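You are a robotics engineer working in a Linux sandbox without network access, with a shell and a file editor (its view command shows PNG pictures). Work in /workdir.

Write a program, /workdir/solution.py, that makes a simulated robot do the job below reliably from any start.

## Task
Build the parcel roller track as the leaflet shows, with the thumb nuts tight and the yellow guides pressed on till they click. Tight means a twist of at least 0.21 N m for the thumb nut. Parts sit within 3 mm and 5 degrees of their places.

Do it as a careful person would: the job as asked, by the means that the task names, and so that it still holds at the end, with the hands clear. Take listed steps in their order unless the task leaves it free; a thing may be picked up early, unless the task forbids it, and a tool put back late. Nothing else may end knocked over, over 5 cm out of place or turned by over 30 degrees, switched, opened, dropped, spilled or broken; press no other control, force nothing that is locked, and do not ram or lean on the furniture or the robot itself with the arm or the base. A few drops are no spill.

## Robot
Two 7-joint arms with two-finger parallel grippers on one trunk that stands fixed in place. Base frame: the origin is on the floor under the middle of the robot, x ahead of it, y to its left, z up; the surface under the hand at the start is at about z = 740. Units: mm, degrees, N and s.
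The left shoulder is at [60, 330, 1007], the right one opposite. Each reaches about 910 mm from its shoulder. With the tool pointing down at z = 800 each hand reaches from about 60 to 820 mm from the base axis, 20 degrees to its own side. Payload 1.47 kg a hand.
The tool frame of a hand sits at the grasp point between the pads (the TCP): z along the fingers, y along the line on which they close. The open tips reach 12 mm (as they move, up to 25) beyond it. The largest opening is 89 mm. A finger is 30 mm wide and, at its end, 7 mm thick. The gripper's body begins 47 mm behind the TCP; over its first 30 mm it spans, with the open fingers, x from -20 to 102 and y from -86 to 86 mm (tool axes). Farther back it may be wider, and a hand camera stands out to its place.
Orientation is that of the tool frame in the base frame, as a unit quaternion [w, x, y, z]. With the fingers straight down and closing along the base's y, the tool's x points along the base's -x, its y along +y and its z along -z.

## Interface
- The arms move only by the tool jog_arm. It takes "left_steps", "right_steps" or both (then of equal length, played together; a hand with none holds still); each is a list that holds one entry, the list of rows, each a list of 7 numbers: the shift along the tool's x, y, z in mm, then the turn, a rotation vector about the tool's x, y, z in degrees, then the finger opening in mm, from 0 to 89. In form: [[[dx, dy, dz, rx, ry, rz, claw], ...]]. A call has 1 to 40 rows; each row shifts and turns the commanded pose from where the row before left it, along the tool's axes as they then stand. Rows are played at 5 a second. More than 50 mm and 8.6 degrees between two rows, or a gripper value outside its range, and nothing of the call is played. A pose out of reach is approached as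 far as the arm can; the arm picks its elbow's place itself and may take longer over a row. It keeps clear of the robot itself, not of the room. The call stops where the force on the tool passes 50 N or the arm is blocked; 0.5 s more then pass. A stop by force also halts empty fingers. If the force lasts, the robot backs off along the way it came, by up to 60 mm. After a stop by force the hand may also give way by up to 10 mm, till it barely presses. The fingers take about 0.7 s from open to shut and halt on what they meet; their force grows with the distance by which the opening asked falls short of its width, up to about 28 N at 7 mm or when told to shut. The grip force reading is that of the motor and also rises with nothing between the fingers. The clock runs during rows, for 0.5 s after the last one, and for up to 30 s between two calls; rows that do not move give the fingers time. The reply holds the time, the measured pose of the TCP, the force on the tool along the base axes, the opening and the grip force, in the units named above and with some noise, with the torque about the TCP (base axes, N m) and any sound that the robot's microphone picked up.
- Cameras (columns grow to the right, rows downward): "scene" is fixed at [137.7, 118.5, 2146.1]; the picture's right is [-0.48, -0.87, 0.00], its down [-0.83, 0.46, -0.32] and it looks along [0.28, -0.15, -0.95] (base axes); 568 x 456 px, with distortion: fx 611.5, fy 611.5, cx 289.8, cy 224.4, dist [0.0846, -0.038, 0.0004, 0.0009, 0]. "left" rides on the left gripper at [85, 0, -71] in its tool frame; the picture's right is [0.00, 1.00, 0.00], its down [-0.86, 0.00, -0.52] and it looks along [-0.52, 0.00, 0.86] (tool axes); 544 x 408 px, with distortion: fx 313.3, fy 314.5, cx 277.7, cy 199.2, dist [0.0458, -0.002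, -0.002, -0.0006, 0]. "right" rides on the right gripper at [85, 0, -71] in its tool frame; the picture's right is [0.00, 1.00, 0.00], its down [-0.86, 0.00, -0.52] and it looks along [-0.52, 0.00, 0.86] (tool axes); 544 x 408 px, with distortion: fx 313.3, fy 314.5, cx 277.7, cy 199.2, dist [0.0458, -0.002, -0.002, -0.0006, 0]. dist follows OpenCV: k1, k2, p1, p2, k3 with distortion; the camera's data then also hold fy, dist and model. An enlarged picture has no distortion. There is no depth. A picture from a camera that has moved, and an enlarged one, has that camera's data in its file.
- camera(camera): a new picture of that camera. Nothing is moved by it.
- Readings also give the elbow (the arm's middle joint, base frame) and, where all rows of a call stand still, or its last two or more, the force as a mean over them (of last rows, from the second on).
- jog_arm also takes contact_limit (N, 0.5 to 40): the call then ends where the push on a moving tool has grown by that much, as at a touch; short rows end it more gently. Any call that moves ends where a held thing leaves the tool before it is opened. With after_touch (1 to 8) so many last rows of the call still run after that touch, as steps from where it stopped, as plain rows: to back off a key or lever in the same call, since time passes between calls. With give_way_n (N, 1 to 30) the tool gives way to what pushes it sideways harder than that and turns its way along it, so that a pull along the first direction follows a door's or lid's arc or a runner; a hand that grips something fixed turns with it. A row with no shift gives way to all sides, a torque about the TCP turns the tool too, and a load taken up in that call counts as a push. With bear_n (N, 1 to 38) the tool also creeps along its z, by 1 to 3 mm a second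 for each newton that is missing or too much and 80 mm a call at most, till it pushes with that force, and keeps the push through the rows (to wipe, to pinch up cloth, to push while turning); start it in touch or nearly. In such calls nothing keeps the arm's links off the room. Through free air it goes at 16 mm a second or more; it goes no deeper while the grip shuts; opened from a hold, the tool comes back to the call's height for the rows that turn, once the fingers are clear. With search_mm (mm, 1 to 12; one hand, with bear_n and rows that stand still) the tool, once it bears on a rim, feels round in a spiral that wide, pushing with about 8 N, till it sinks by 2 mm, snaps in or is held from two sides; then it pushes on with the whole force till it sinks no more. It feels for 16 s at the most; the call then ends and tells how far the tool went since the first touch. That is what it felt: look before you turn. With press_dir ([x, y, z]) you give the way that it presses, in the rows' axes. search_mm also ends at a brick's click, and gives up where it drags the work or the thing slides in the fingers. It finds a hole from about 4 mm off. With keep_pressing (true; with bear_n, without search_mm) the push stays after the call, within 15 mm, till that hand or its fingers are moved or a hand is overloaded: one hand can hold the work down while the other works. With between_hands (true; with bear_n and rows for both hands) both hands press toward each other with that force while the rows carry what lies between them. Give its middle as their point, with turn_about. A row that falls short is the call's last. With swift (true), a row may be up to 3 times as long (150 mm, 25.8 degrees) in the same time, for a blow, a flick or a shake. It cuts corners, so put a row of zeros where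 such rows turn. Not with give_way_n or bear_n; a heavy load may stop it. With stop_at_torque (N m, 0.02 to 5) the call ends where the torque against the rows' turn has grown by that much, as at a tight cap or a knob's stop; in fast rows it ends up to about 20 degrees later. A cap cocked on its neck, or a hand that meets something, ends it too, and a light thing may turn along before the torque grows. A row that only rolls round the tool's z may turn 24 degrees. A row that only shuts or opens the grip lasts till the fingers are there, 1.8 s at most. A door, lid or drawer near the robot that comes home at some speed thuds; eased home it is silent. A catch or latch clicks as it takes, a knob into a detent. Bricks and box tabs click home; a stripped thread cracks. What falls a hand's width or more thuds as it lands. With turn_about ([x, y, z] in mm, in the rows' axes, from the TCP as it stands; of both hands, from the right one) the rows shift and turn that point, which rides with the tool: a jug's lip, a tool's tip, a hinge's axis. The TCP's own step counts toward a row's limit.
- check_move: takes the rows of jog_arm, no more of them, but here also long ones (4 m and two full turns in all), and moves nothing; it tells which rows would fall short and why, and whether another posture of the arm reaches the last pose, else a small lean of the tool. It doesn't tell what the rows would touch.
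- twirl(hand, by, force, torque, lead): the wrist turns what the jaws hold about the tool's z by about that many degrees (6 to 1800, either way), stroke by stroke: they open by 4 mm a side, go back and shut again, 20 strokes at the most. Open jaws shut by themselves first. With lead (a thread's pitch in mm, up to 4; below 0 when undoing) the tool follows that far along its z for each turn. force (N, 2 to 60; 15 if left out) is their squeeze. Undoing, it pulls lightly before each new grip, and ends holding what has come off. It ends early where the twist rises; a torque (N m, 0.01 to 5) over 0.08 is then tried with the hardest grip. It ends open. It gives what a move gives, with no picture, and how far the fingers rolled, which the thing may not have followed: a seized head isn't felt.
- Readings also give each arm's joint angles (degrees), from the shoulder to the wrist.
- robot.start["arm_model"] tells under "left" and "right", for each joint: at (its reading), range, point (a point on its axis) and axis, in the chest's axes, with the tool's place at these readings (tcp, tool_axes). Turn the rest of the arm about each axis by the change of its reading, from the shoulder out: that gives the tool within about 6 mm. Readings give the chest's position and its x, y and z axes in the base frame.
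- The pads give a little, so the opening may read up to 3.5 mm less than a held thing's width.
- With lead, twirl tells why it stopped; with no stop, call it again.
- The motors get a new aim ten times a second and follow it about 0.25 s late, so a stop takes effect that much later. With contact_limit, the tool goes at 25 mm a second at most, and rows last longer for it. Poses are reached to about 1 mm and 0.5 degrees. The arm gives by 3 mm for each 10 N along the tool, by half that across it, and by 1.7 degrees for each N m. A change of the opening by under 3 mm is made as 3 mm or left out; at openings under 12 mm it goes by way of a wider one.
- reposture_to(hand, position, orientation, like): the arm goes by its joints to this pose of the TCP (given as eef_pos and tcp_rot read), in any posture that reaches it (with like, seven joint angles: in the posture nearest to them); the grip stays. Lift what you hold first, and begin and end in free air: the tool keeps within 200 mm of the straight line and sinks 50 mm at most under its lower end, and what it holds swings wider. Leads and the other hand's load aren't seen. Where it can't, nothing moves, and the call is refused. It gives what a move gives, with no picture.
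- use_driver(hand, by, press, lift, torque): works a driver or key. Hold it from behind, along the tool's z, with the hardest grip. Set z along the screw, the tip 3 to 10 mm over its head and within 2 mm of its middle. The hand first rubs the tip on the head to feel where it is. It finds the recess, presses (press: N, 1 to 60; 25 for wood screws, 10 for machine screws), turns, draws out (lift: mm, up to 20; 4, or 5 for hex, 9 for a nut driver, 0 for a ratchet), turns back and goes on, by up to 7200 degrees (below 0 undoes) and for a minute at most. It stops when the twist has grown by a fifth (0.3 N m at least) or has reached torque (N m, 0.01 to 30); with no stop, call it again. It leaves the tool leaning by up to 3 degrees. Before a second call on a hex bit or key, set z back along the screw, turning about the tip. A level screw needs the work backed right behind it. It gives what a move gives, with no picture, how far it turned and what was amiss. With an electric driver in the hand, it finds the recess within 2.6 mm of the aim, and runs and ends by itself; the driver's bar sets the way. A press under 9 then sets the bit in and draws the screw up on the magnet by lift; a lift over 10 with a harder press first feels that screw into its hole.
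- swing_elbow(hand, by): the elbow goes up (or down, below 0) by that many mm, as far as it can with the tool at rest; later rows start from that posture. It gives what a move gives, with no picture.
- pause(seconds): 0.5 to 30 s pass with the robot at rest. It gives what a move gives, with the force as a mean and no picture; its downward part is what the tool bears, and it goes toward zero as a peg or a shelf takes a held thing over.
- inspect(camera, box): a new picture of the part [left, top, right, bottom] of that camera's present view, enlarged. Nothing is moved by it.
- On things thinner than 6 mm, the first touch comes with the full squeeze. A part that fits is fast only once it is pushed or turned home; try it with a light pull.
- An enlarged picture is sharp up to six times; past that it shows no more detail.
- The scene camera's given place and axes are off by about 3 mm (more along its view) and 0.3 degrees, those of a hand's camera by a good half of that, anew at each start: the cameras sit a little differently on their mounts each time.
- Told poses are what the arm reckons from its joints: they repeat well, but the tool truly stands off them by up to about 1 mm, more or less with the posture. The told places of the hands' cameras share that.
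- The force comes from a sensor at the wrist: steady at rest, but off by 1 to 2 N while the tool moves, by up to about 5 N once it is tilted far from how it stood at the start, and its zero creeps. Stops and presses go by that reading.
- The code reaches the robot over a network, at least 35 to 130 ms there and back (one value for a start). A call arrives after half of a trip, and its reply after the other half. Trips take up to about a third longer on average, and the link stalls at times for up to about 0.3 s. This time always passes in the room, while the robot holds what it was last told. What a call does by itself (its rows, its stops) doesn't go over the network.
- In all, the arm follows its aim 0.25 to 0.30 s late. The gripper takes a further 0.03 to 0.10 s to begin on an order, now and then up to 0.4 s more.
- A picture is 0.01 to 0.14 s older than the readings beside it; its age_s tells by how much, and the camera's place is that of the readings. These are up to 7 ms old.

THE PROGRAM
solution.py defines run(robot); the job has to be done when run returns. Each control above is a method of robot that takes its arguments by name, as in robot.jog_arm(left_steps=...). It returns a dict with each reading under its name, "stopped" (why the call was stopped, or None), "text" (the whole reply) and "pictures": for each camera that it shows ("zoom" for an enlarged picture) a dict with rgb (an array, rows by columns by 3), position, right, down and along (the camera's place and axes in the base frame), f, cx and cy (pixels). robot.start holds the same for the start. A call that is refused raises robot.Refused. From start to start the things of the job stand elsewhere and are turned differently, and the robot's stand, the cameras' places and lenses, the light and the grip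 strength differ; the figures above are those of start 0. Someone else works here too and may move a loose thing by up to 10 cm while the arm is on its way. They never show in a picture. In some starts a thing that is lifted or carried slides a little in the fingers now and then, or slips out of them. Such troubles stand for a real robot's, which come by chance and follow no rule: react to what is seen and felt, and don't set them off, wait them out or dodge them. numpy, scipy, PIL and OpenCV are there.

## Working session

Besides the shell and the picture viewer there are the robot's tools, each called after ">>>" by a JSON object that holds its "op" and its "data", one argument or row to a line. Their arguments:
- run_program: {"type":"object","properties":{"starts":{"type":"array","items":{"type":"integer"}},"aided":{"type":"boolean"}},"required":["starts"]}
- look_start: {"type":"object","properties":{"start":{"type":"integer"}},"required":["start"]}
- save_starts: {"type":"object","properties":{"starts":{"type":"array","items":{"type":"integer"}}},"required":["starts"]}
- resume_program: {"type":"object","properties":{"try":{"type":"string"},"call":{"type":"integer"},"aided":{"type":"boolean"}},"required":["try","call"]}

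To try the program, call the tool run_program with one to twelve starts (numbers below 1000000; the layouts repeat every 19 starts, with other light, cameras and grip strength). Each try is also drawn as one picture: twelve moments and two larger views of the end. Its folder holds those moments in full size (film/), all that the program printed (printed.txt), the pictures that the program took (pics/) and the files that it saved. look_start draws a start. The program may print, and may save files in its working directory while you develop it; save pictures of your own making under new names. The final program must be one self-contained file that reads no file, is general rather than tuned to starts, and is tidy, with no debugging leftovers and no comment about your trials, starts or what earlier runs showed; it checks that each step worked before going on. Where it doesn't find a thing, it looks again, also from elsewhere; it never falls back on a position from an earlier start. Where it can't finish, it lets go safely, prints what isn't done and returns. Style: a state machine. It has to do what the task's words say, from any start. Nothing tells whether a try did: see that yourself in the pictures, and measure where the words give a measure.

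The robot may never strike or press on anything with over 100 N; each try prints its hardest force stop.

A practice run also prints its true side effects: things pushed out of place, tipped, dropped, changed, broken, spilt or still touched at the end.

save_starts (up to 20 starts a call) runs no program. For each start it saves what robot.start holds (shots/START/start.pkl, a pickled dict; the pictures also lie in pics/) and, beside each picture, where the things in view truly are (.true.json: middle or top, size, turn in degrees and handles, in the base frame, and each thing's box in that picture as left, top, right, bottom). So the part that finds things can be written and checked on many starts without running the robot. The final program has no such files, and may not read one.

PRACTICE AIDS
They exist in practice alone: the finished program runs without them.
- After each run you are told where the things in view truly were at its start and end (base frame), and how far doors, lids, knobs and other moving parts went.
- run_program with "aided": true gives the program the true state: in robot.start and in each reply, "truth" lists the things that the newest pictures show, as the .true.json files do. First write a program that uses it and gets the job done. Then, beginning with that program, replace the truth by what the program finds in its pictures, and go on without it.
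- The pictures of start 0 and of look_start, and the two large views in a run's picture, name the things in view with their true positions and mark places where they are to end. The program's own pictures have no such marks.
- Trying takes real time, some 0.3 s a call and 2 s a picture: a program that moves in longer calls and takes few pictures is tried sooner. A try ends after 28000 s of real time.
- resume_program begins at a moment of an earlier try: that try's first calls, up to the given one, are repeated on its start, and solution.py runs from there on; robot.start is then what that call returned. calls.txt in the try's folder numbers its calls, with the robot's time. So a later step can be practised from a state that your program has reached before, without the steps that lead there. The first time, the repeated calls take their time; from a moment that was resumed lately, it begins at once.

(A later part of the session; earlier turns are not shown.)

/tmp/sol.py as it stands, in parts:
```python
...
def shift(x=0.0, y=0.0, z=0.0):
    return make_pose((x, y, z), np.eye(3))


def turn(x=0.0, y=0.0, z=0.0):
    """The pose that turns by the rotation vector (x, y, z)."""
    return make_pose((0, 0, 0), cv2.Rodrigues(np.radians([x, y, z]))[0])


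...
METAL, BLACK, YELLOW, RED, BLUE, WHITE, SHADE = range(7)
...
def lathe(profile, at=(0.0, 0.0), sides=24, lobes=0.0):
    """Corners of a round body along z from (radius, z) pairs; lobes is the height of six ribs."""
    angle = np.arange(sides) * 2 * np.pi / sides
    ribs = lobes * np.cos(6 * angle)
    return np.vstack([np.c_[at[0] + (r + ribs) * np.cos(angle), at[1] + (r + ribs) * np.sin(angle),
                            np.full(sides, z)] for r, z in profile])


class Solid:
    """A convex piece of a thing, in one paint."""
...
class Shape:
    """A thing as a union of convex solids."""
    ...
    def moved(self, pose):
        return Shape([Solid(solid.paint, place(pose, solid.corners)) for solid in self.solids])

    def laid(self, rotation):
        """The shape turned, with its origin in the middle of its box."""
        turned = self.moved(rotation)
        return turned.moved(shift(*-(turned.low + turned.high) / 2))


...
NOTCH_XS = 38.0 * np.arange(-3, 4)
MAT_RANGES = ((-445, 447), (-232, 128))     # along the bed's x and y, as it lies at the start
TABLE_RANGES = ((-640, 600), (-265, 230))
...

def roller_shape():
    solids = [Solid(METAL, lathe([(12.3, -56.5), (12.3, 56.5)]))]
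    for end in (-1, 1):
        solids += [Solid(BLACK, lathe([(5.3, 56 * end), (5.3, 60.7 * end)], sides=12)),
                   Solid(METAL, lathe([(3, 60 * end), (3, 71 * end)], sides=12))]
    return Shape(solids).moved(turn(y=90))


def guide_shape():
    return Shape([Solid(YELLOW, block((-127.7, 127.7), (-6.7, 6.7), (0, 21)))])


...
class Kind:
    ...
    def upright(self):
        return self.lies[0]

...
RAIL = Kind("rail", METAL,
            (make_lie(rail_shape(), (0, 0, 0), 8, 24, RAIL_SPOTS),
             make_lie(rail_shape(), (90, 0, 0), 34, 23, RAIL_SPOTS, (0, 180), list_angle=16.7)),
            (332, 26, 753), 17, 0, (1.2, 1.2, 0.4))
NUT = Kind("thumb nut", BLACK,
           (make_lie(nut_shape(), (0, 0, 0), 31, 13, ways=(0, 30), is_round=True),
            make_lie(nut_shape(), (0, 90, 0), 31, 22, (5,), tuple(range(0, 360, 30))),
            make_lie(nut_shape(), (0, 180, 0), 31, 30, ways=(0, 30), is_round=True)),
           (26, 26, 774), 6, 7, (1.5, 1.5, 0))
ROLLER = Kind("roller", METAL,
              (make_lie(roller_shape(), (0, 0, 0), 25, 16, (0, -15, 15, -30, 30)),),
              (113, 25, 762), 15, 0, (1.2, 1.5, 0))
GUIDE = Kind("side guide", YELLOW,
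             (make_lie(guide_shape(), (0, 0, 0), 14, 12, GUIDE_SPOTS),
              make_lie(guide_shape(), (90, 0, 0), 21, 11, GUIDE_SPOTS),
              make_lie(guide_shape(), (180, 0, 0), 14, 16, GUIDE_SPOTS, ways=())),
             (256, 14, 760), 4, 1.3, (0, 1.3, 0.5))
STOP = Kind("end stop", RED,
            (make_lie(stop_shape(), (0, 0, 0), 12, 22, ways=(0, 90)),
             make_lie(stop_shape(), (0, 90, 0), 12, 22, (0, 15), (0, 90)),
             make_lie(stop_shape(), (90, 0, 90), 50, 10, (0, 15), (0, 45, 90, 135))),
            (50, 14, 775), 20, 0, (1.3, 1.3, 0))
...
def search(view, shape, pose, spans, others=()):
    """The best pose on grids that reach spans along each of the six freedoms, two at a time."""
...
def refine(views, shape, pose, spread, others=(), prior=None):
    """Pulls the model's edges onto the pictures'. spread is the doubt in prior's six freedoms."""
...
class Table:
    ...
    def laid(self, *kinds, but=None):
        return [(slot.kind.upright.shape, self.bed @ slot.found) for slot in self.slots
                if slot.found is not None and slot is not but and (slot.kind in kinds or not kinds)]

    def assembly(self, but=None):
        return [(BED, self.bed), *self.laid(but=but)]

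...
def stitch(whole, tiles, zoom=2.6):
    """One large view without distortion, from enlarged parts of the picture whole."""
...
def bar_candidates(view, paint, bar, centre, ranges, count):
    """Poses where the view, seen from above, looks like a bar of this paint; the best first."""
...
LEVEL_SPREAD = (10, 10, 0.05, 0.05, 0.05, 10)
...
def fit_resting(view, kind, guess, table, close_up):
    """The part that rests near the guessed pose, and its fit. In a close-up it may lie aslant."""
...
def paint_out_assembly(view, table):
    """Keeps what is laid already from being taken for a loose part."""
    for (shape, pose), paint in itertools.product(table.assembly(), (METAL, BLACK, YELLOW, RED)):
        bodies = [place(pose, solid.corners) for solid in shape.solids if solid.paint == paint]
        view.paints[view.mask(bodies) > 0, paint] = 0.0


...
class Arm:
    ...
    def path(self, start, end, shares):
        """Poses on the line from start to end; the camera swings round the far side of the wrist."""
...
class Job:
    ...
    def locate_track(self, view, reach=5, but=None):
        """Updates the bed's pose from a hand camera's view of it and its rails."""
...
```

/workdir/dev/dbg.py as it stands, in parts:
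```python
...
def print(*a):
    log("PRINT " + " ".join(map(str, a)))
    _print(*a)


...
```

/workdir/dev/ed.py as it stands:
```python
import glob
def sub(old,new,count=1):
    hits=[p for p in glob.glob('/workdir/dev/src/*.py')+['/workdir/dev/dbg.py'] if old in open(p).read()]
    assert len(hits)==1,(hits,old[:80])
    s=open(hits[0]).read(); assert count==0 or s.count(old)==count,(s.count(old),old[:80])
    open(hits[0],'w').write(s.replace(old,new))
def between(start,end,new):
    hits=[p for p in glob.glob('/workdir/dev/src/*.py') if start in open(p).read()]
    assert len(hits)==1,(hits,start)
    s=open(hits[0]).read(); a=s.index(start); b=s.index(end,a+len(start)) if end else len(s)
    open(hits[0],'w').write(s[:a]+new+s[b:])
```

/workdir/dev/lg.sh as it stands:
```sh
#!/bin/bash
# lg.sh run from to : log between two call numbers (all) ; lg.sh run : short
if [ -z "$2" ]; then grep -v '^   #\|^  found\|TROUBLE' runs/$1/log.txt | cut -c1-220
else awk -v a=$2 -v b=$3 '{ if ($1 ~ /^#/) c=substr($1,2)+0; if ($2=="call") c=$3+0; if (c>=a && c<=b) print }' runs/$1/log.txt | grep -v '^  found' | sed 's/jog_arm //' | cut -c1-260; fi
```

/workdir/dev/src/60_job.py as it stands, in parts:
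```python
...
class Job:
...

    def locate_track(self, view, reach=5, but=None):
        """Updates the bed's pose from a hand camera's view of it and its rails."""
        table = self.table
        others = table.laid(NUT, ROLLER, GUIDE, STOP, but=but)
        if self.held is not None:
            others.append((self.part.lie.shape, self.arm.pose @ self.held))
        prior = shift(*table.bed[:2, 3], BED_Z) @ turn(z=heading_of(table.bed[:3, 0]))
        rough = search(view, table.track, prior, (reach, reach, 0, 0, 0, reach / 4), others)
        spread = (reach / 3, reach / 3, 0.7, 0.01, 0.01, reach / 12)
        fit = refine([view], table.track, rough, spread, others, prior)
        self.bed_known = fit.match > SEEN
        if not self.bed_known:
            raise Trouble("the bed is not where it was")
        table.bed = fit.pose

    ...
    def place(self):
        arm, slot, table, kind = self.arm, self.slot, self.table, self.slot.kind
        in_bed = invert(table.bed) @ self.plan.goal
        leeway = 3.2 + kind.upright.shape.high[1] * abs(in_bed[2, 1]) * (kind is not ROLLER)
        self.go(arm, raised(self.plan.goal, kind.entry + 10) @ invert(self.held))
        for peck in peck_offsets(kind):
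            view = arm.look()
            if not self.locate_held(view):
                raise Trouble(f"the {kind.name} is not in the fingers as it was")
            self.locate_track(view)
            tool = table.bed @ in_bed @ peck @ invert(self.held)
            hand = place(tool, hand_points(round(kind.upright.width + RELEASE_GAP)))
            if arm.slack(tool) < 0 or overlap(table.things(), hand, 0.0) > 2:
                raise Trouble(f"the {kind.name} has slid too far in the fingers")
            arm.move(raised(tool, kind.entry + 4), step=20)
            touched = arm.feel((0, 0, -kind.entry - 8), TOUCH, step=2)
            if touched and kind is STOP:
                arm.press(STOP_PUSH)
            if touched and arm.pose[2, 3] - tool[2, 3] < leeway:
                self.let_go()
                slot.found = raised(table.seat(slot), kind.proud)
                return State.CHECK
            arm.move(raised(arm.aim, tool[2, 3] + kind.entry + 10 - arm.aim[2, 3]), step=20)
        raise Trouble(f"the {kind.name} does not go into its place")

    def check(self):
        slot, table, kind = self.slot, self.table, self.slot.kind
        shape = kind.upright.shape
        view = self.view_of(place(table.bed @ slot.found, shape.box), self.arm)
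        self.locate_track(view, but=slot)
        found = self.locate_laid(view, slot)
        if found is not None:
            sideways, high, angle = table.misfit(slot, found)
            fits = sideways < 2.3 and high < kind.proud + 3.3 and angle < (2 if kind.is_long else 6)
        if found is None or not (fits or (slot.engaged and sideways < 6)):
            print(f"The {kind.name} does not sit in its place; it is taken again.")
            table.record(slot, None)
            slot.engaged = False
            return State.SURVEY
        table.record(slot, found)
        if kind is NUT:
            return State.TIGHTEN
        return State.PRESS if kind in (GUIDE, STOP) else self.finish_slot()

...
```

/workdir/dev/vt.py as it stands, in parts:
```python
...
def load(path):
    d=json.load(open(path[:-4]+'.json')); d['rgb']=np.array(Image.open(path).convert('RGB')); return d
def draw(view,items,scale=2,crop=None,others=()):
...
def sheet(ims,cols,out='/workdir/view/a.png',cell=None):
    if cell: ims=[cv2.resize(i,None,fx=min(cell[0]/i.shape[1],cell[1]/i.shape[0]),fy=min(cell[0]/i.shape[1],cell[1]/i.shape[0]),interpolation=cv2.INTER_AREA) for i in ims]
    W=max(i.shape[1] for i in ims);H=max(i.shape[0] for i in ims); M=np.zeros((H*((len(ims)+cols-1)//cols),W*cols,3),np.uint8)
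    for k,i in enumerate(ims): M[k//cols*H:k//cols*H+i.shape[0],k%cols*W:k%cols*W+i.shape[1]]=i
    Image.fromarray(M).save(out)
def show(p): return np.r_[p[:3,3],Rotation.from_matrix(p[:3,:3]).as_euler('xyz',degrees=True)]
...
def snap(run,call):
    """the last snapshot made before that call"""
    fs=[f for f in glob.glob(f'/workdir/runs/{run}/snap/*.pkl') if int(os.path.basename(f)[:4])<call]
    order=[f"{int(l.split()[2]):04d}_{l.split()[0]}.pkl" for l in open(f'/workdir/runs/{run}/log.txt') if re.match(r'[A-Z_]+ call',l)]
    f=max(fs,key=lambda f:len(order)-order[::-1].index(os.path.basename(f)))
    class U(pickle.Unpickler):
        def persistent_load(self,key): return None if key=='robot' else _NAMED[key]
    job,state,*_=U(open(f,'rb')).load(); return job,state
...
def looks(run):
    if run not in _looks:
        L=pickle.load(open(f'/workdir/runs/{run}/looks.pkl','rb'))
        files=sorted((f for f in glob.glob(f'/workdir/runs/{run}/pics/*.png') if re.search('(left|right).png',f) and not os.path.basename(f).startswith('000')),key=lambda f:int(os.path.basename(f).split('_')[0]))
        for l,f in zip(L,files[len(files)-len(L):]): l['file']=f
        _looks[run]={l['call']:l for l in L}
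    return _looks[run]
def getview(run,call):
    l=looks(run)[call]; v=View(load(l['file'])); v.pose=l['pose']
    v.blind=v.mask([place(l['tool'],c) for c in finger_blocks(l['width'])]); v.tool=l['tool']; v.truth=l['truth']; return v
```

View /workdir/view/a.png

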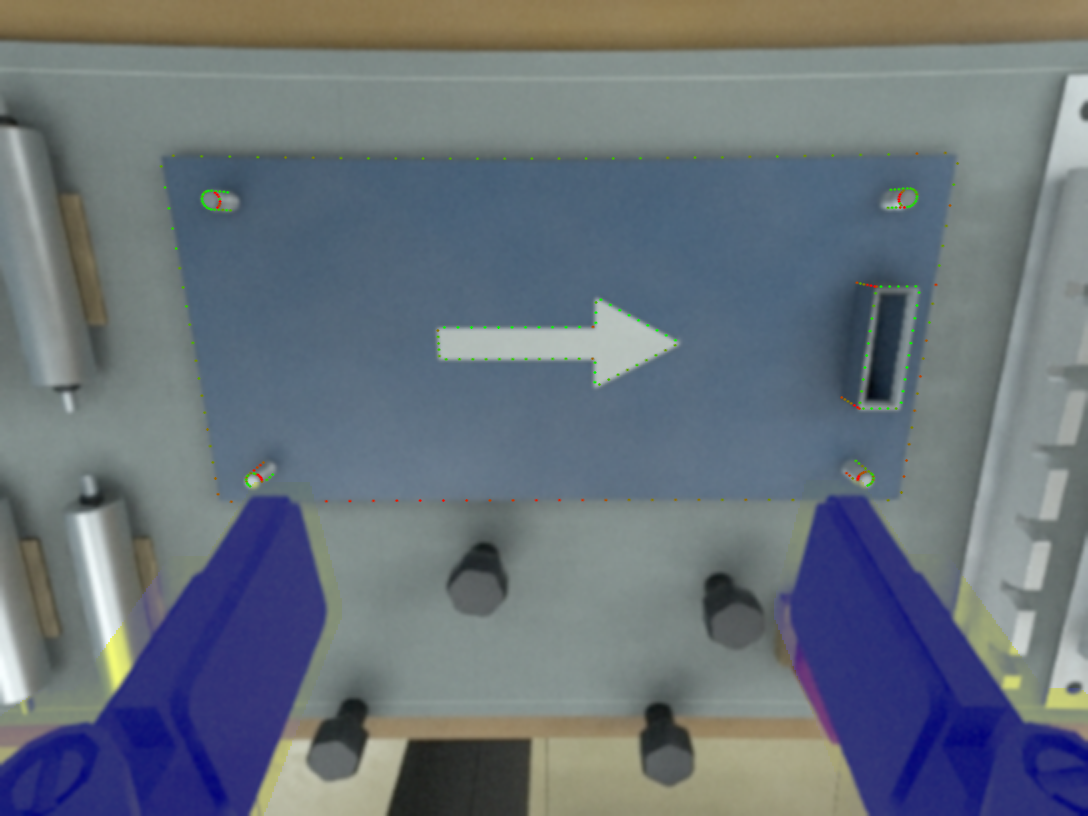

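```bash
cd /workdir; python - <<'E'
import sys; sys.path.insert(0,'/workdir/dev')
from ed import *
sub("def locate_track(self, view, reach=5, but=None):","def locate_track(self, view, reach=5):")
sub("others = table.laid(NUT, ROLLER, GUIDE, STOP, but=but)","others = table.laid(NUT, ROLLER, GUIDE, STOP)")
sub("self.locate_track(view, but=slot)","self.locate_track(view)")
E
python dev/sum.py 019_start4 019_start1 | cut -c1-300 | grep -v 'b nut'; grep -n 'GRIP call' runs/019_start4/log.txt | tail -6
```

```text
019_start4
 FIND#0 T.69 SURV#14
  1 rail  #14 t13 c.64 r(-0,0) c.58 H.73(-.2,-.9,.2) T.69 T.60 L.59[ 0.1 -0.4 0.3]
  2 rail  #28 t54 c.63 r(0,0) c.64 H.71(-.2,-.7,.1) T.75 T.72 L.61[ 0.4 -0.3 0.1] REVI#42
  7 oller #101 t176 c.34 l(-37,-20) c.33 H.43(-.5,-1.0,-.7) T.71 T.73 L.47[ 0.9 -0.2 0.6]
  8 oller #115 t200 c.35 r(-0,0) c.37 H.63(.6,-.1,-.8) T.64 T.66 L.50[ 0.2 -0.4 0.6]
  9 oller #130 t230 c.35 l(-3,-10) c.32 H.51(.1,-.3,-.9) T.56 T.58 L.44[ 0.1 -0.3 0.6]
 10 oller #145 t256 c.37 l(-15,0) c.41 H.52(.0,.1,-.4) T.62 T.57 L.46[ 0.3 -0.4 0.6]
 11 oller #159 t279 c.38 l(0,0) c.40 H.56(.1,.4,-.5) T.58 T.61 L.50[ 0.2 -0.4 0.7]
 12 oller #173 t301 c.38 l(0,0) c.40 H.50(.3,.1,-.6) T.56 T.59 L.53[ 0.2 -0.4 0.6]
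 13 oller #187 t324 c.38 l(0,0) c.39 H.55(.6,.4,-.6) T.55 T.57 L.49[ 0.3 -0.4 0.6] REVI#201
 14 guide #203 t348 c.54 r(-0,0) c.34 H.62(.0,-.5,.5) T.44 T.43 L.69[0.3 1.1 0.3] PRES#218 heard: snap
 15 guide #227 t390 c.63 r(-75,0) c.65 !!GRIP: the fingers met something on their way to th RECO#233 SURV#235
 15 guide #247 t412 c.60 r(-75,0) c.65 !!GRIP: the fingers met something on their way to th RECO#253 SURV#255
 15 guide #267 t433 c.60 r(-75,0) c.66 !!GRIP: the fingers met something on their way to th RECO#273 SURV#275
 15 guide #287 t454 c.60 r(-75,0) c.66 !!GRIP: the fingers met something on their way to th RECO#293 SURV#295
 15 guide #307 t475 c.62 r(-75,0) c.66 !!GRIP: the fingers met something on their way to th RECO#313 SURV#315
 15 guide #327 t496 c.52 r(0,0) c.45 !!GRIP: the fingers shut to 20.8 mm on the side guid
019_start1
 FIND#0 T.69 SURV#14
  1 rail  #14 t14 c.64 l(-105,-30) c.63 !!GRIP: the fingers shut to 25.3 mm on the rail RECO#23 SURV#25
  1 rail  #37 t55 c.64 l(-105,-30) c.62 !!GRIP: the fingers shut to 25.5 mm on the rail RECO#45 SURV#47
  1 rail  #59 t91 c.63 r(-105,-30) c.63 H.71(-.7,-.8,.6) T.75 H.73(-.0,-.3,.2) T.76 H.72(.0,-.3,.1) T.76 H.73(.0,-.2,.1) T.76 H.73(.1,-.1,.0) T.77 H.73(.2,.1,.1) T.77 H.72(-.3,-.4,.1) T.78 H.74(.1,.0,.1) T.76 H.73(.0,-.2,.2) T.77 H.74(-.0,.0,.1) T.76 H.74(-.1,-.1,.0) T.77 H.75(-.0,-.3,.0) T.77 H.75(
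  1 rail  #125 t188 c.61 l(-105,-30) c.62 H.68(-.9,-4.8,3.0) T.74 H.70(.3,-.1,.2) T.75 H.68(-.2,-.6,.3) T.73 H.66(-.2,.0,.1) T.76 H.62(.1,-.5,.2) T.74 H.64(.0,-.3,.3) T.76 H.65(.1,-.2,.2) T.75 H.67(.0,-.1,.1) T.76 H.68(-.2,-.2,.1) T.74 H.68(.1,-.2,.2) T.76 H.64(.3,-.1,.2) T.75 H.71(-.4,-.6,.4) T.77 
  1 rail  #192 t277 c.67 l(-105,-30) c.61 !!GRIP: the fingers shut to 25.3 mm on the rail RECO#200 SURV#202
  1 rail  #218 t320 c.36 !!APPROACH: no hand can get at the rail
471:GRIP call 231 t=398 cpu=42 slot 15 side guide
496:GRIP call 251 t=421 cpu=45 slot 15 side guide
521:GRIP call 271 t=442 cpu=48 slot 15 side guide
546:GRIP call 291 t=464 cpu=50 slot 15 side guide
571:GRIP call 311 t=485 cpu=53 slot 15 side guide
596:GRIP call 331 t=508 cpu=57 slot 15 side guide
```

```bash
cd /workdir; dev/lg.sh 019_start4 227 233 | sed 's/stopped in row.*/STOP/' | cut -c1-230;  dev/lg.sh 019_start4 327 335 | sed 's/stopped in row.*/STOP/' | cut -c1-230 | grep -v camera; dev/lg.sh 019_start1 14 23 | sed 's/stopped in row.*/STOP/' | cut -c1-230 | grep -v camera;  dev/lg.sh 019_start1 62 78 | sed 's/stopped in row.*/STOP/' | cut -c1-230 | grep -v camera
```

```text
   #227 t=389.7 r n=3  p=[701.3, -71.6, 855.7] F=[0.5, 0.2, -0.7] T=[-0.01, 0.07, 0.0] w=0.0  
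CHOOSE call 227 t=390 cpu=41 slot 14 side guide
LOOK call 227 t=390 cpu=41 slot 15 side guide
  plan TURN_OVER right cost -0.0 open 41.0 tool-in-part [-75.0, -0.0, 20.5, 180.0, 0.0, 180.0] grip [490.1, -546.6, 767.2, 180.0, -0.0, -176.7] goal [450.0, 0.0, 950.0, -45.0, 0.0, 180.0] slack 234,213
   #228 t=395.5 r n=25  p=[577.0, -529.1, 902.8] F=[0.5, -0.3, -0.7] T=[0.04, 0.09, -0.03] w=88.7  
   #229 camera right
  closely side guide lie 1 match 0.63/55 [566.1, -543.0, 746.7, 0.0, 0.0, 3.4] from [566.4, -542.9, 745.9, 0.0, 0.7, 3.5]
APPROACH call 229 t=396 cpu=41 slot 15 side guide
  plan TURN_OVER right cost -0.0 open 41.0 tool-in-part [-75.0, 0.0, 20.5, 180.0, 0.0, 180.0] grip [491.3, -547.4, 767.2, 180.0, -0.0, -176.6] goal [450.0, 0.0, 950.0, -45.0, 0.0, 180.0] slack 233,213
   #230 t=398.2 r n=9  p=[491.6, -547.8, 817.8] F=[0.0, -0.6, -0.7] T=[0.09, 0.01, 0.0] w=41.2  
   #231 camera right
  closely side guide lie 1 match 0.65/106 [565.5, -542.9, 746.7, 0.0, 0.0, 3.4] from [566.1, -542.8, 746.7, 0.0, -0.0, 3.4]
GRIP call 231 t=398 cpu=42 slot 15 side guide
   #232 t=399.6 r n=3  p=[490.4, -547.3, 783.4] F=[0.5, -0.7, -0.5] T=[0.11, 0.06, 0.01] w=41.2  
   #233 t=401.1 r n=4 {'contact_limit': 4.0} p=[491.2, -548.1, 772.6] F=[-0.3, -0.4, 0.0] T=[0.05, -0.01, -0.01] w=41.2 STOP
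PRINT Trouble in GRIP: the fingers met something on their way to the side guide
!! TROUBLE in GRIP
RECOVER call 233 t=401 cpu=42 slot 15 side guide
CHOOSE call 327 t=496 cpu=56 slot 15 side guide
LOOK call 327 t=496 cpu=56 slot 15 side guide
  plan TURN_OVER right cost 0.5 open 41.0 tool-in-part [-75.0, 0.0, 20.5, 180.0, 0.0, 180.0] grip [490.1, -546.6, 767.2, -180.0, -0.0, -176.7] goal [450.0, 0.0, 950.0, -45.0, 0.0, 180.0] slack 234,213
   #328 t=503.2 r n=16  p=[577.2, -529.4, 903.1] F=[0.3, -0.6, -1.2] T=[0.08, 0.06, -0.05] w=88.7  
  closely side guide lie 0 match 0.52/46 [570.8, -547.9, 755.7, 0.0, -1.2, 3.3] from [570.2, -547.8, 754.0, 0.0, -1.2, 3.4]
APPROACH call 329 t=503 cpu=56 slot 15 side guide
  plan PLACE right cost 1.2 open 34.0 tool-in-part [0.0, 0.0, 23.0, 180.0, 0.0, 0.0] grip [570.4, -547.9, 778.7, 180.0, -1.2, 3.3] goal [568.8, -71.2, 795.9, 0.0, -0.0, 89.9] slack 165,142
   #330 t=508.4 r n=21  p=[570.4, -548.5, 830.7] F=[-0.1, -0.2, -0.9] T=[0.04, -0.02, 0.0] w=34.1  
  closely side guide lie 0 match 0.45/90 [569.9, -546.5, 754.4, 0.0, -1.7, 3.4] from [570.8, -546.4, 755.7, 0.0, -1.2, 3.4]
GRIP call 331 t=508 cpu=57 slot 15 side guide
   #332 t=509.9 r n=4  p=[568.7, -546.4, 793.9] F=[0.1, -0.1, -0.8] T=[0.02, 0.0, 0.01] w=34.1  
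   #333 t=511.5 r n=5 {'contact_limit': 4.0} p=[568.8, -546.5, 776.9] F=[0.4, -0.3, -1.1] T=[0.04, 0.05, 0.0] w=34.1  
   #334 t=512.9 r n=2  p=[568.8, -546.6, 777.2] F=[0.5, -0.3, -0.6] T=[0.0, 0.04, 0.0] w=20.8  
   #335 t=514.1 r n=2  p=[568.8, -546.6, 777.2] F=[0.4, -0.2, -0.6] T=[0.02, 0.05, -0.01] w=33.5  
PRINT Trouble in GRIP: the fingers shut to 20.8 mm on the side guide
!! TROUBLE in GRIP
  calibrate right match 0.89/48 [0.82, 0.49, -2.07, -0.0, -0.0, -0.09]
  track match 0.69/237 change [-4.12, 3.86, 1.97, 0.0, -0.0, 0.12] bed [735.2, 29.3, 756.1, 0.0, -0.0, -89.8]
SURVEY call 14 t=14 cpu=2 slot 0 
CHOOSE call 14 t=14 cpu=16 slot 0 
LOOK call 14 t=14 cpu=16 slot 1 rail
  plan PLACE left cost 13.4 open 28.0 tool-in-part [-104.6, 0.0, 14.7, 180.0, -30.0, 0.0] grip [581.2, -206.3, 780.7, 180.0, -30.0, 0.1] goal [801.2, 29.5, 773.1, 9.0, -0.0, -89.8] slack 44,6
   #15 t=32.0 r n=18  p=[259.9, -520.0, 1000.2] F=[0.0, -0.2, 0.0] T=[0.04, 0.0, 0.01] w=88.8  
   #16 t=37.1 l n=21  p=[555.7, -207.0, 996.3] F=[1.0, -0.1, 0.6] T=[0.02, 0.17, 0.01] w=88.8  
  calibrate left match 0.89/48 [0.32, 0.24, 1.44, 0.0, 0.0, 0.09]
  closely rail lie 0 match 0.64/205 [684.5, -206.0, 766.0, -0.0, -0.0, 0.0] from [684.5, -206.0, 766.0, -0.0, -0.0, 0.0]
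APPROACH call 17 t=37 cpu=17 slot 1 rail
  plan PLACE left cost 12.9 open 28.0 tool-in-part [-104.6, -0.0, 14.7, 180.0, -30.0, 0.0] grip [579.8, -206.0, 780.7, 180.0, -30.0, 0.0] goal [801.2, 29.5, 773.1, 9.0, -0.0, -89.8] slack 45,6
   #18 t=39.9 l n=7  p=[580.4, -205.9, 844.7] F=[0.6, -0.3, 0.3] T=[0.03, 0.1, 0.02] w=27.6  
  closely rail lie 0 match 0.63/365 [684.7, -205.6, 766.0, -0.0, -0.0, -0.1] from [684.8, -205.3, 766.0, -0.0, -0.0, -0.0]
GRIP call 19 t=40 cpu=17 slot 1 rail
   #20 t=41.4 l n=3  p=[580.4, -204.9, 810.0] F=[0.5, -0.2, 0.5] T=[0.03, 0.1, 0.01] w=27.6  
   #21 t=43.6 l n=8 {'contact_limit': 4.0} p=[580.7, -204.9, 781.4] F=[0.7, 0.0, 0.6] T=[0.0, 0.14, 0.0] w=27.6  
   #22 t=44.9 l n=2  p=[580.6, -204.8, 781.4] F=[0.4, 0.2, 0.5] T=[-0.01, 0.11, -0.01] w=25.3  
   #23 t=45.9 l n=2  p=[580.6, -204.9, 781.4] F=[0.5, -0.1, 0.6] T=[0.01, 0.11, 0.0] w=28.3  
PRINT Trouble in GRIP: the fingers shut to 25.3 mm on the rail
!! TROUBLE in GRIP
RECOVER call 23 t=46 cpu=17 slot 1 rail
   #62 t=114.7 r n=15  p=[580.0, -265.7, 844.2] F=[0.2, -0.6, 0.0] T=[0.09, 0.01, 0.05] w=27.6  
  closely rail lie 0 match 0.63/391 [684.9, -265.2, 766.0, -0.0, -0.0, 0.0] from [684.9, -265.1, 766.0, -0.0, -0.0, 0.1]
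GRIP call 63 t=115 cpu=47 slot 1 rail
   #64 t=116.2 r n=3  p=[580.5, -264.9, 809.4] F=[0.2, -0.5, -0.2] T=[0.07, -0.01, 0.04] w=27.6  
   #65 t=118.5 r n=8 {'contact_limit': 4.0} p=[580.8, -265.3, 781.3] F=[0.2, -0.6, 0.2] T=[0.07, 0.01, 0.04] w=27.6  
   #66 t=119.7 r n=2  p=[580.5, -264.9, 783.1] F=[-1.8, -1.3, 4.2] T=[0.11, -0.06, 0.06] w=8.1  
PLACE call 66 t=120 cpu=47 slot 1 rail
   #67 t=125.5 r n=23  p=[798.1, -75.6, 818.0] F=[0.0, -0.5, -2.2] T=[-0.19, -0.02, 0.01] w=8.1  
  held [0.7, 0.71] change [-0.7, 0.5, -0.8, -0.0, 0.6, 0.1] pose [801.5, 28.2, 800.8, -12.1, 0.4, 89.9]
  track match 0.75/45 change [-0.01, -0.64, 0.13, -0.0, 0.0, 0.02] bed [734.5, 29.3, 756.2, -0.0, 0.0, -89.8]
   #69 t=126.8 r n=2  p=[797.6, -74.8, 810.9] F=[0.2, -0.4, -2.2] T=[-0.17, 0.02, 0.03] w=8.1  
   #70 t=128.2 r n=13 {'contact_limit': 3.0} p=[797.9, -74.5, 808.7] F=[-0.2, -0.8, -1.2] T=[0.09, -0.03, 0.01] w=8.1 STOP
   #71 t=129.5 r n=3  p=[797.3, -74.6, 816.8] F=[0.1, -0.6, -2.4] T=[-0.15, 0.0, 0.02] w=8.1  
  held [0.73, 0.73] change [-0.0, -0.5, -0.3, -0.0, 0.2, 0.1] pose [800.2, 29.2, 799.3, -12.1, 0.6, 90.5]
  track match 0.76/45 change [0.06, 0.27, 0.1, -0.0, -0.0, -0.0] bed [734.8, 29.3, 756.3, -0.0, -0.0, -89.8]
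   #73 t=130.7 r n=2  p=[797.3, -75.6, 810.5] F=[0.2, -0.4, -2.1] T=[-0.21, 0.04, 0.03] w=8.1  
   #74 t=132.1 r n=13 {'contact_limit': 3.0} p=[797.1, -75.8, 808.5] F=[0.0, -0.9, -1.6] T=[-0.09, 0.02, 0.03] w=8.1 STOP
   #75 t=133.3 r n=3  p=[796.6, -76.3, 816.4] F=[0.1, -0.5, -2.3] T=[-0.17, 0.01, 0.01] w=8.1  
  held [0.72, 0.72] change [0.0, 0.2, -0.3, -0.0, 0.1, 0.0] pose [800.2, 27.7, 799.9, -11.8, 0.1, 90.0]
  track match 0.76/44 change [0.04, -0.24, -0.08, 0.0, 0.0, -0.01] bed [734.6, 29.2, 756.2, -0.0, -0.0, -89.8]
   #77 t=134.5 r n=2  p=[797.5, -73.4, 810.3] F=[-0.2, -0.7, -2.2] T=[-0.17, -0.01, 0.01] w=8.1  
   #78 t=135.9 r n=13 {'contact_limit': 3.0} p=[797.1, -73.6, 808.6] F=[-0.3, -0.5, -1.6] T=[-0.06, 0.0, 0.06] w=8.1 STOP
```

```bash
cd /workdir; dev/lg.sh 019_start1 216 222 | cut -c1-200; python - <<'E'
import sys; sys.path.insert(0,'/workdir/dev')
from vt import *
seen={}
for run in('019_start9','019_start4'):
  for c,l in looks(run).items():
    for t in (l['truth']['things'] if isinstance(l['truth'],dict) else l['truth']):
        if t['name'] not in seen: seen[t['name']]=t; print(run,c,{k:v for k,v in t.items() if k!='box'})
ims=[]
for run,call in(('019_start9',124+2),('019_start9',124+4),('019_start9',133),('019_start9',138),('019_start11',186),('019_start11',177)):
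    v=getview(run,call); job,state=snap(run,call); sh=ROLLER.upright.shape
    if state.name=='PLACE': pose=v.tool@job.held
    elif state.name=='CHECK': pose=job.table.bed@job.slot.found
    else: pose=job.part.pose
    o=job.table.assembly(but=job.slot)
    if state.name=='LOOK': pose=search(v,sh,pose,(8,8,0,0,0,5))
    f=refine([v],sh,pose,(3,3,1,.05,1,3),o); print(call,state,f.match,show(f.pose))
    ims.append(draw(v,[(sh,f.pose)],3,crop=25,others=o))
sheet(ims,3,cell=(520,700))
E
```

```text
   #216 camera right
   #217 t=319.8 r n=8  p=[701.9, -480.3, 1013.8] F=[0.0, -0.6, -0.2] T=[0.09, -0.02, 0.02] w=88.8  
   #218 camera right
CHOOSE call 218 t=320 cpu=80 slot 1 rail
LOOK call 218 t=320 cpu=80 slot 1 rail
  plan SET_DOWN NONE
   #219 t=331.4 r n=15  p=[682.1, -244.1, 923.1] F=[-0.2, -0.4, -0.3] T=[0.06, -0.05, 0.02] w=88.8  
   #220 camera right
  closely rail lie 0 match 0.36/230 [681.9, -261.6, 766.0, -0.0, -0.0, 0.2] from [681.9, -261.6, 766.0, -0.0, -0.0, 0.2]
APPROACH call 220 t=331 cpu=86 slot 1 rail
  plan SET_DOWN NONE
PRINT Trouble in APPROACH: no hand can get at the rail
!! TROUBLE in APPROACH
019_start9 14 {'name': 'notched rail', 'centre': [535.0, -355.0, 766.0], 'size': [332.0, 26.0, 34.0], 'yaw': 0.0, 'tilt': 0, 'foot_top_z': [749.0, 783.0]}
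019_start9 14 {'name': 'steel roller', 'centre': [623.0, 120.0, 761.0], 'size': [25.0, 25.0, 142.0], 'yaw': -90.0, 'tilt': 90, 'foot_top_z': [747.0, 776.0]}
019_start9 14 {'name': 'end stop', 'centre': [420.0, -260.0, 780.0], 'size': [12.0, 50.0, 62.0], 'yaw': -90.0, 'tilt': 0, 'foot_top_z': [749.0, 811.0]}
019_start9 14 {'name': 'side guide', 'centre': [535.0, -475.0, 759.0], 'size': [256.0, 14.0, 21.0], 'yaw': 0.0, 'tilt': 0, 'foot_top_z': [749.0, 770.0]}
019_start9 14 {'name': 'thumb nut', 'centre': [357.0, 17.0, 767.0], 'size': [31.0, 31.0, 37.0], 'yaw': 73.0, 'tilt': 0, 'foot_top_z': [749.0, 786.0]}
126 State.LOOK 0.32303247308032124 [446.34 178.39 761.23  -0.    -0.23   0.25]
128 State.APPROACH 0.4882434535107601 [447.19 178.21 761.05   0.    -0.63   0.14]
133 State.PLACE 0.6133890366802506 [ 585.8  -195.05  804.61    0.     -0.21    0.07]
138 State.CHECK 0.4843774064524073 [ 585.85 -196.12  777.99    0.     -0.58    0.25]
186 State.PLACE 0.3430553199013876 [684.96   3.22 804.25  -0.23  -0.09   0.01]
177 State.CHECK 0.491088820655963 [685.16 -33.16 779.06  -0.    -0.58   0.11]
```

View /workdir/view/a.png

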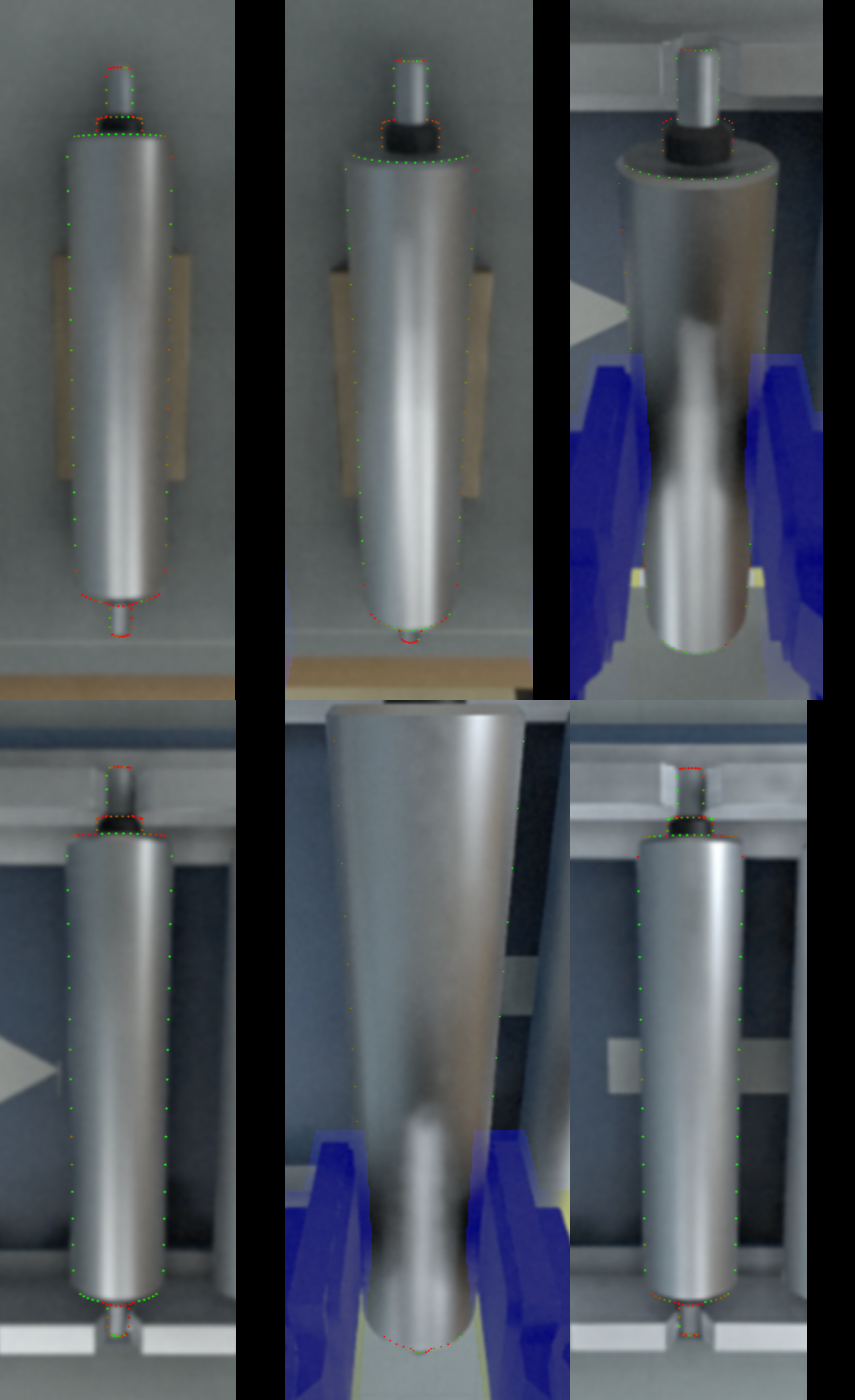

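```bash
cd /workdir; awk '/SURVEY call 202/,/CHOOSE/' runs/019_start1/log.txt | grep -v 'roller\|nut\|stop' | cut -c1-150; awk '/SURVEY call 25/,/CHOOSE/' runs/019_start1/log.txt | grep rail;  cat > /tmp/r.py <<'E'
import sys; sys.path.insert(0,'/workdir/dev')
from vt import *
D=[]
for run in('019_start9','019_start11','019_start4'):
  n=0
  for call,l in looks(run).items():
    job,state=snap(run,call)
    if not job.slot or job.slot.kind is not ROLLER or state.name not in('APPROACH','PLACE','CHECK','LOOK'): continue
    n+=1
    if n%3: continue
    v=getview(run,call); sh=ROLLER.upright.shape
    if state.name=='PLACE': pose=v.tool@job.held
    elif state.name=='CHECK': pose=job.table.bed@job.slot.found
    else: pose=search(v,sh,job.part.pose,(8,8,0,0,0,5))
    o=job.table.laid(RAIL)
    f=refine([v],sh,pose,(3,3,.5,.05,.05,3),o)
    if f.match>0.25: D.append((v,f.pose,o,state.name))
print(len(D))
def mk(p):
    r,L,c,rc,Lc,cc,ra,La=p
    solids = [Solid(METAL, lathe([(r-c,-L),(r, -L+c), (r, L-c),(r-c,L)]))]
    for end in (-1, 1):
        solids += [Solid(BLACK, lathe([(rc, (L-.5) * end), (rc, (Lc-cc) * end),(rc-cc,Lc*end)], sides=12)),
                   Solid(METAL, lathe([(ra, (Lc-.5) * end), (ra, La * end)], sides=12))]
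    return Shape(solids).moved(turn(y=90))
def score(p,all=False):
    sh=mk(p); m=[refine([v],sh,P,(1,1,.5,.05,.05,1),o) for v,P,o,s in D]; return m if all else np.mean([f.match for f in m])
print(score([12.3,56.5,.01,5.3,60.7,.01,3,71]))
p=np.array([12.4,56,1,5,60.5,1,3,71]); best=score(p); print(best); steps=np.array([.2,.5,.5,.3,.5,.5,.2,.5])
for it in range(2):
    for i in range(8):
        for s in(1,-1):
            while True:
                q=p.copy(); q[i]+=s*steps[i]
                if q.min()<=0: break
                sc=score(q)
                if sc>best: best,p=sc,q
                else: break
    print(round(best,3),p,flush=True); steps/=2
print([(d[3][:2],round(f.match,2)) for d,f in zip(D,score(p,True))])
E
time python /tmp/r.py
```

```text
SURVEY call 202 t=295 cpu=56 slot 1 rail
   #203 t=296.6 reposture_to r n=0  p=[260.0, -519.9, 999.9] F=[0.2, -0.7, 0.0] T=[0.11, 0.02, 0.0] w=88.3  
   #204 t=297.7 reposture_to l n=0  p=[260.4, 520.2, 999.7] F=[0.2, 0.1, 0.1] T=[-0.02, 0.04, 0.0] w=88.8  
   #205 camera scene
  found side guide lie 0 [686.1, -326.2, 759.5, 0.0, 0.0, 0.1]
  found side guide lie 0 [783.2, -354.2, 759.5, 0.0, 0.0, -0.3]
   #215 t=313.6 jog_arm r n=8  p=[471.9, -479.7, 1014.6] F=[-0.3, -1.0, -0.2] T=[0.14, -0.06, 0.03] w=88.3  
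   #216 camera right
  found side guide lie 0 [684.9, -325.2, 759.5, 0.0, -0.0, 0.3]
   #217 t=319.8 jog_arm r n=8  p=[701.9, -480.3, 1013.8] F=[0.0, -0.6, -0.2] T=[0.09, -0.02, 0.02] w=88.8  
   #218 camera right
  found side guide lie 0 [783.0, -353.8, 759.5, -0.0, -0.0, -0.2]
  found side guide lie 0 [685.2, -326.0, 759.5, 0.0, 0.0, 0.1]
  found rail lie 0 [682.1, -261.9, 766.0, 0.0, 0.0, 0.3]
CHOOSE call 218 t=320 cpu=80 slot 1 rail
SURVEY call 25 t=53 cpu=17 slot 1 rail
  found rail lie 0 [685.9, -266.1, 766.0, 0.0, 0.0, 0.1]
  found rail lie 0 [685.8, -206.1, 766.0, 0.0, 0.0, 0.1]
CHOOSE call 37 t=55 cpu=30 slot 1 rail
31
0.4262687070260092
0.5014751218497595
0.534 [12.6 56.   1.   5.  61.   0.5  2.8 71. ]
0.535 [12.6 56.   1.   5.  61.   0.5  2.7 71. ]
[('LO', 0.51), ('PL', 0.58), ('AP', 0.53), ('LO', 0.52), ('CH', 0.58), ('AP', 0.47), ('LO', 0.53), ('CH', 0.6), ('PL', 0.62), ('AP', 0.57), ('PL', 0.59), ('AP', 0.51), ('LO', 0.41), ('PL', 0.57), ('LO', 0.54), ('CH', 0.61), ('PL', 0.51), ('AP', 0.54), ('AP', 0.55), ('AP', 0.24), ('LO', 0.36), ('CH', 0.63), ('PL', 0.58), ('AP', 0.55), ('LO', 0.51), ('CH', 0.56), ('PL', 0.51), ('AP', 0.56), ('LO', 0.52), ('CH', 0.62), ('PL', 0.6)]
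real	0m24.632s
user	0m22.059s
sys	0m1.120s
```

```bash
cd /workdir; python - <<'E'
import sys; sys.path.insert(0,'/workdir/dev')
from ed import *
between('def roller_shape():','def guide_shape','''def roller_shape():
    solids = [Solid(METAL, lathe([(11.55, -56), (12.55, -55), (12.55, 55), (11.55, 56)]))]
    for end in (-1, 1):
        solids += [Solid(BLACK, lathe([(5, 55.5 * end), (5, 60.5 * end), (4.5, 61 * end)], sides=12)),
                   Solid(METAL, lathe([(2.85, 60.5 * end), (2.85, 71 * end)], sides=12))]
    return Shape(solids).moved(turn(y=90))


''')
sub("MAT_RANGES = ((-445, 447), (-232, 128))     #","MAT_RANGES = ((-451, 451), (-231, 131))     #")
E
cat >> dev/vt.py <<'E'
def scenes(run):
    """the stitched scene views of a run, in order"""
    fs=sorted(glob.glob(f'/workdir/runs/{run}/pics/*.png'),key=lambda f:int(os.path.basename(f).split('_')[0])); out=[]
    for i,f in enumerate(fs):
        if f.endswith('scene.png') and len(fs)>i+9 and all(g.endswith('zoom.png') for g in fs[i+1:i+10]): out.append(fs[i:i+10])
    return out
def scene(run,k,fix=None):
    fs=scenes(run)[k]; v=stitch(load(fs[0]),[load(f) for f in fs[1:]])
    if fix is not None: v.pose=fix@v.pose
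    return v
E
cat > /tmp/s.py <<'E'
import sys; sys.path.insert(0,'/workdir/dev')
from vt import *
run='019_start1'; job,_=snap(run,205); tb=job.table; v=scene(run,-1,job.scene_fix)
paint_out_assembly(v,tb)
for g in bar_candidates(v,METAL,RAIL.bar,tb.room,TABLE_RANGES,7):
    p,f=fit_resting(v,RAIL,g,tb,False); print(show(g),show(p.pose),RAIL.lies.index(p.lie),round(f.match,2))
T=[shift(606,-201,766),shift(606,-261,766)]
print([refine([v],RAIL.upright.shape,t,LEVEL_SPREAD).match for t in T])
sheet([draw(v,[(RAIL.upright.shape,t) for t in T],2,crop=60)],1)
E
python /tmp/s.py
```

```text
[685.37 329.18 753.     0.     0.     0.15] [681.8  316.02 766.     0.    -0.     0.79] 0 0.18
[685.53 271.18 753.     0.     0.     0.15] [680.72 258.48 766.     0.     0.     0.56] 0 0.2
[685.21 389.18 753.     0.     0.     0.15] [696.28 376.99 766.    -0.    -0.     0.05] 0 0.18
[681.04 451.17 753.     0.     0.     0.15] [681.62 452.57 765.99   0.    -0.     0.  ] 0 0.19
[685.46 297.18 753.     0.     0.     0.15] [670.23 308.47 766.     0.     0.     0.08] 0 0.16
[685.31 353.18 753.     0.     0.     0.15] [670.1  363.76 766.     0.     0.     0.37] 0 0.16
[681.25 375.17 753.     0.     0.     0.15] [696.27 377.   766.    -0.    -0.     0.06] 0 0.18
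[0.6382483845786568, 0.6578569904931116]
```

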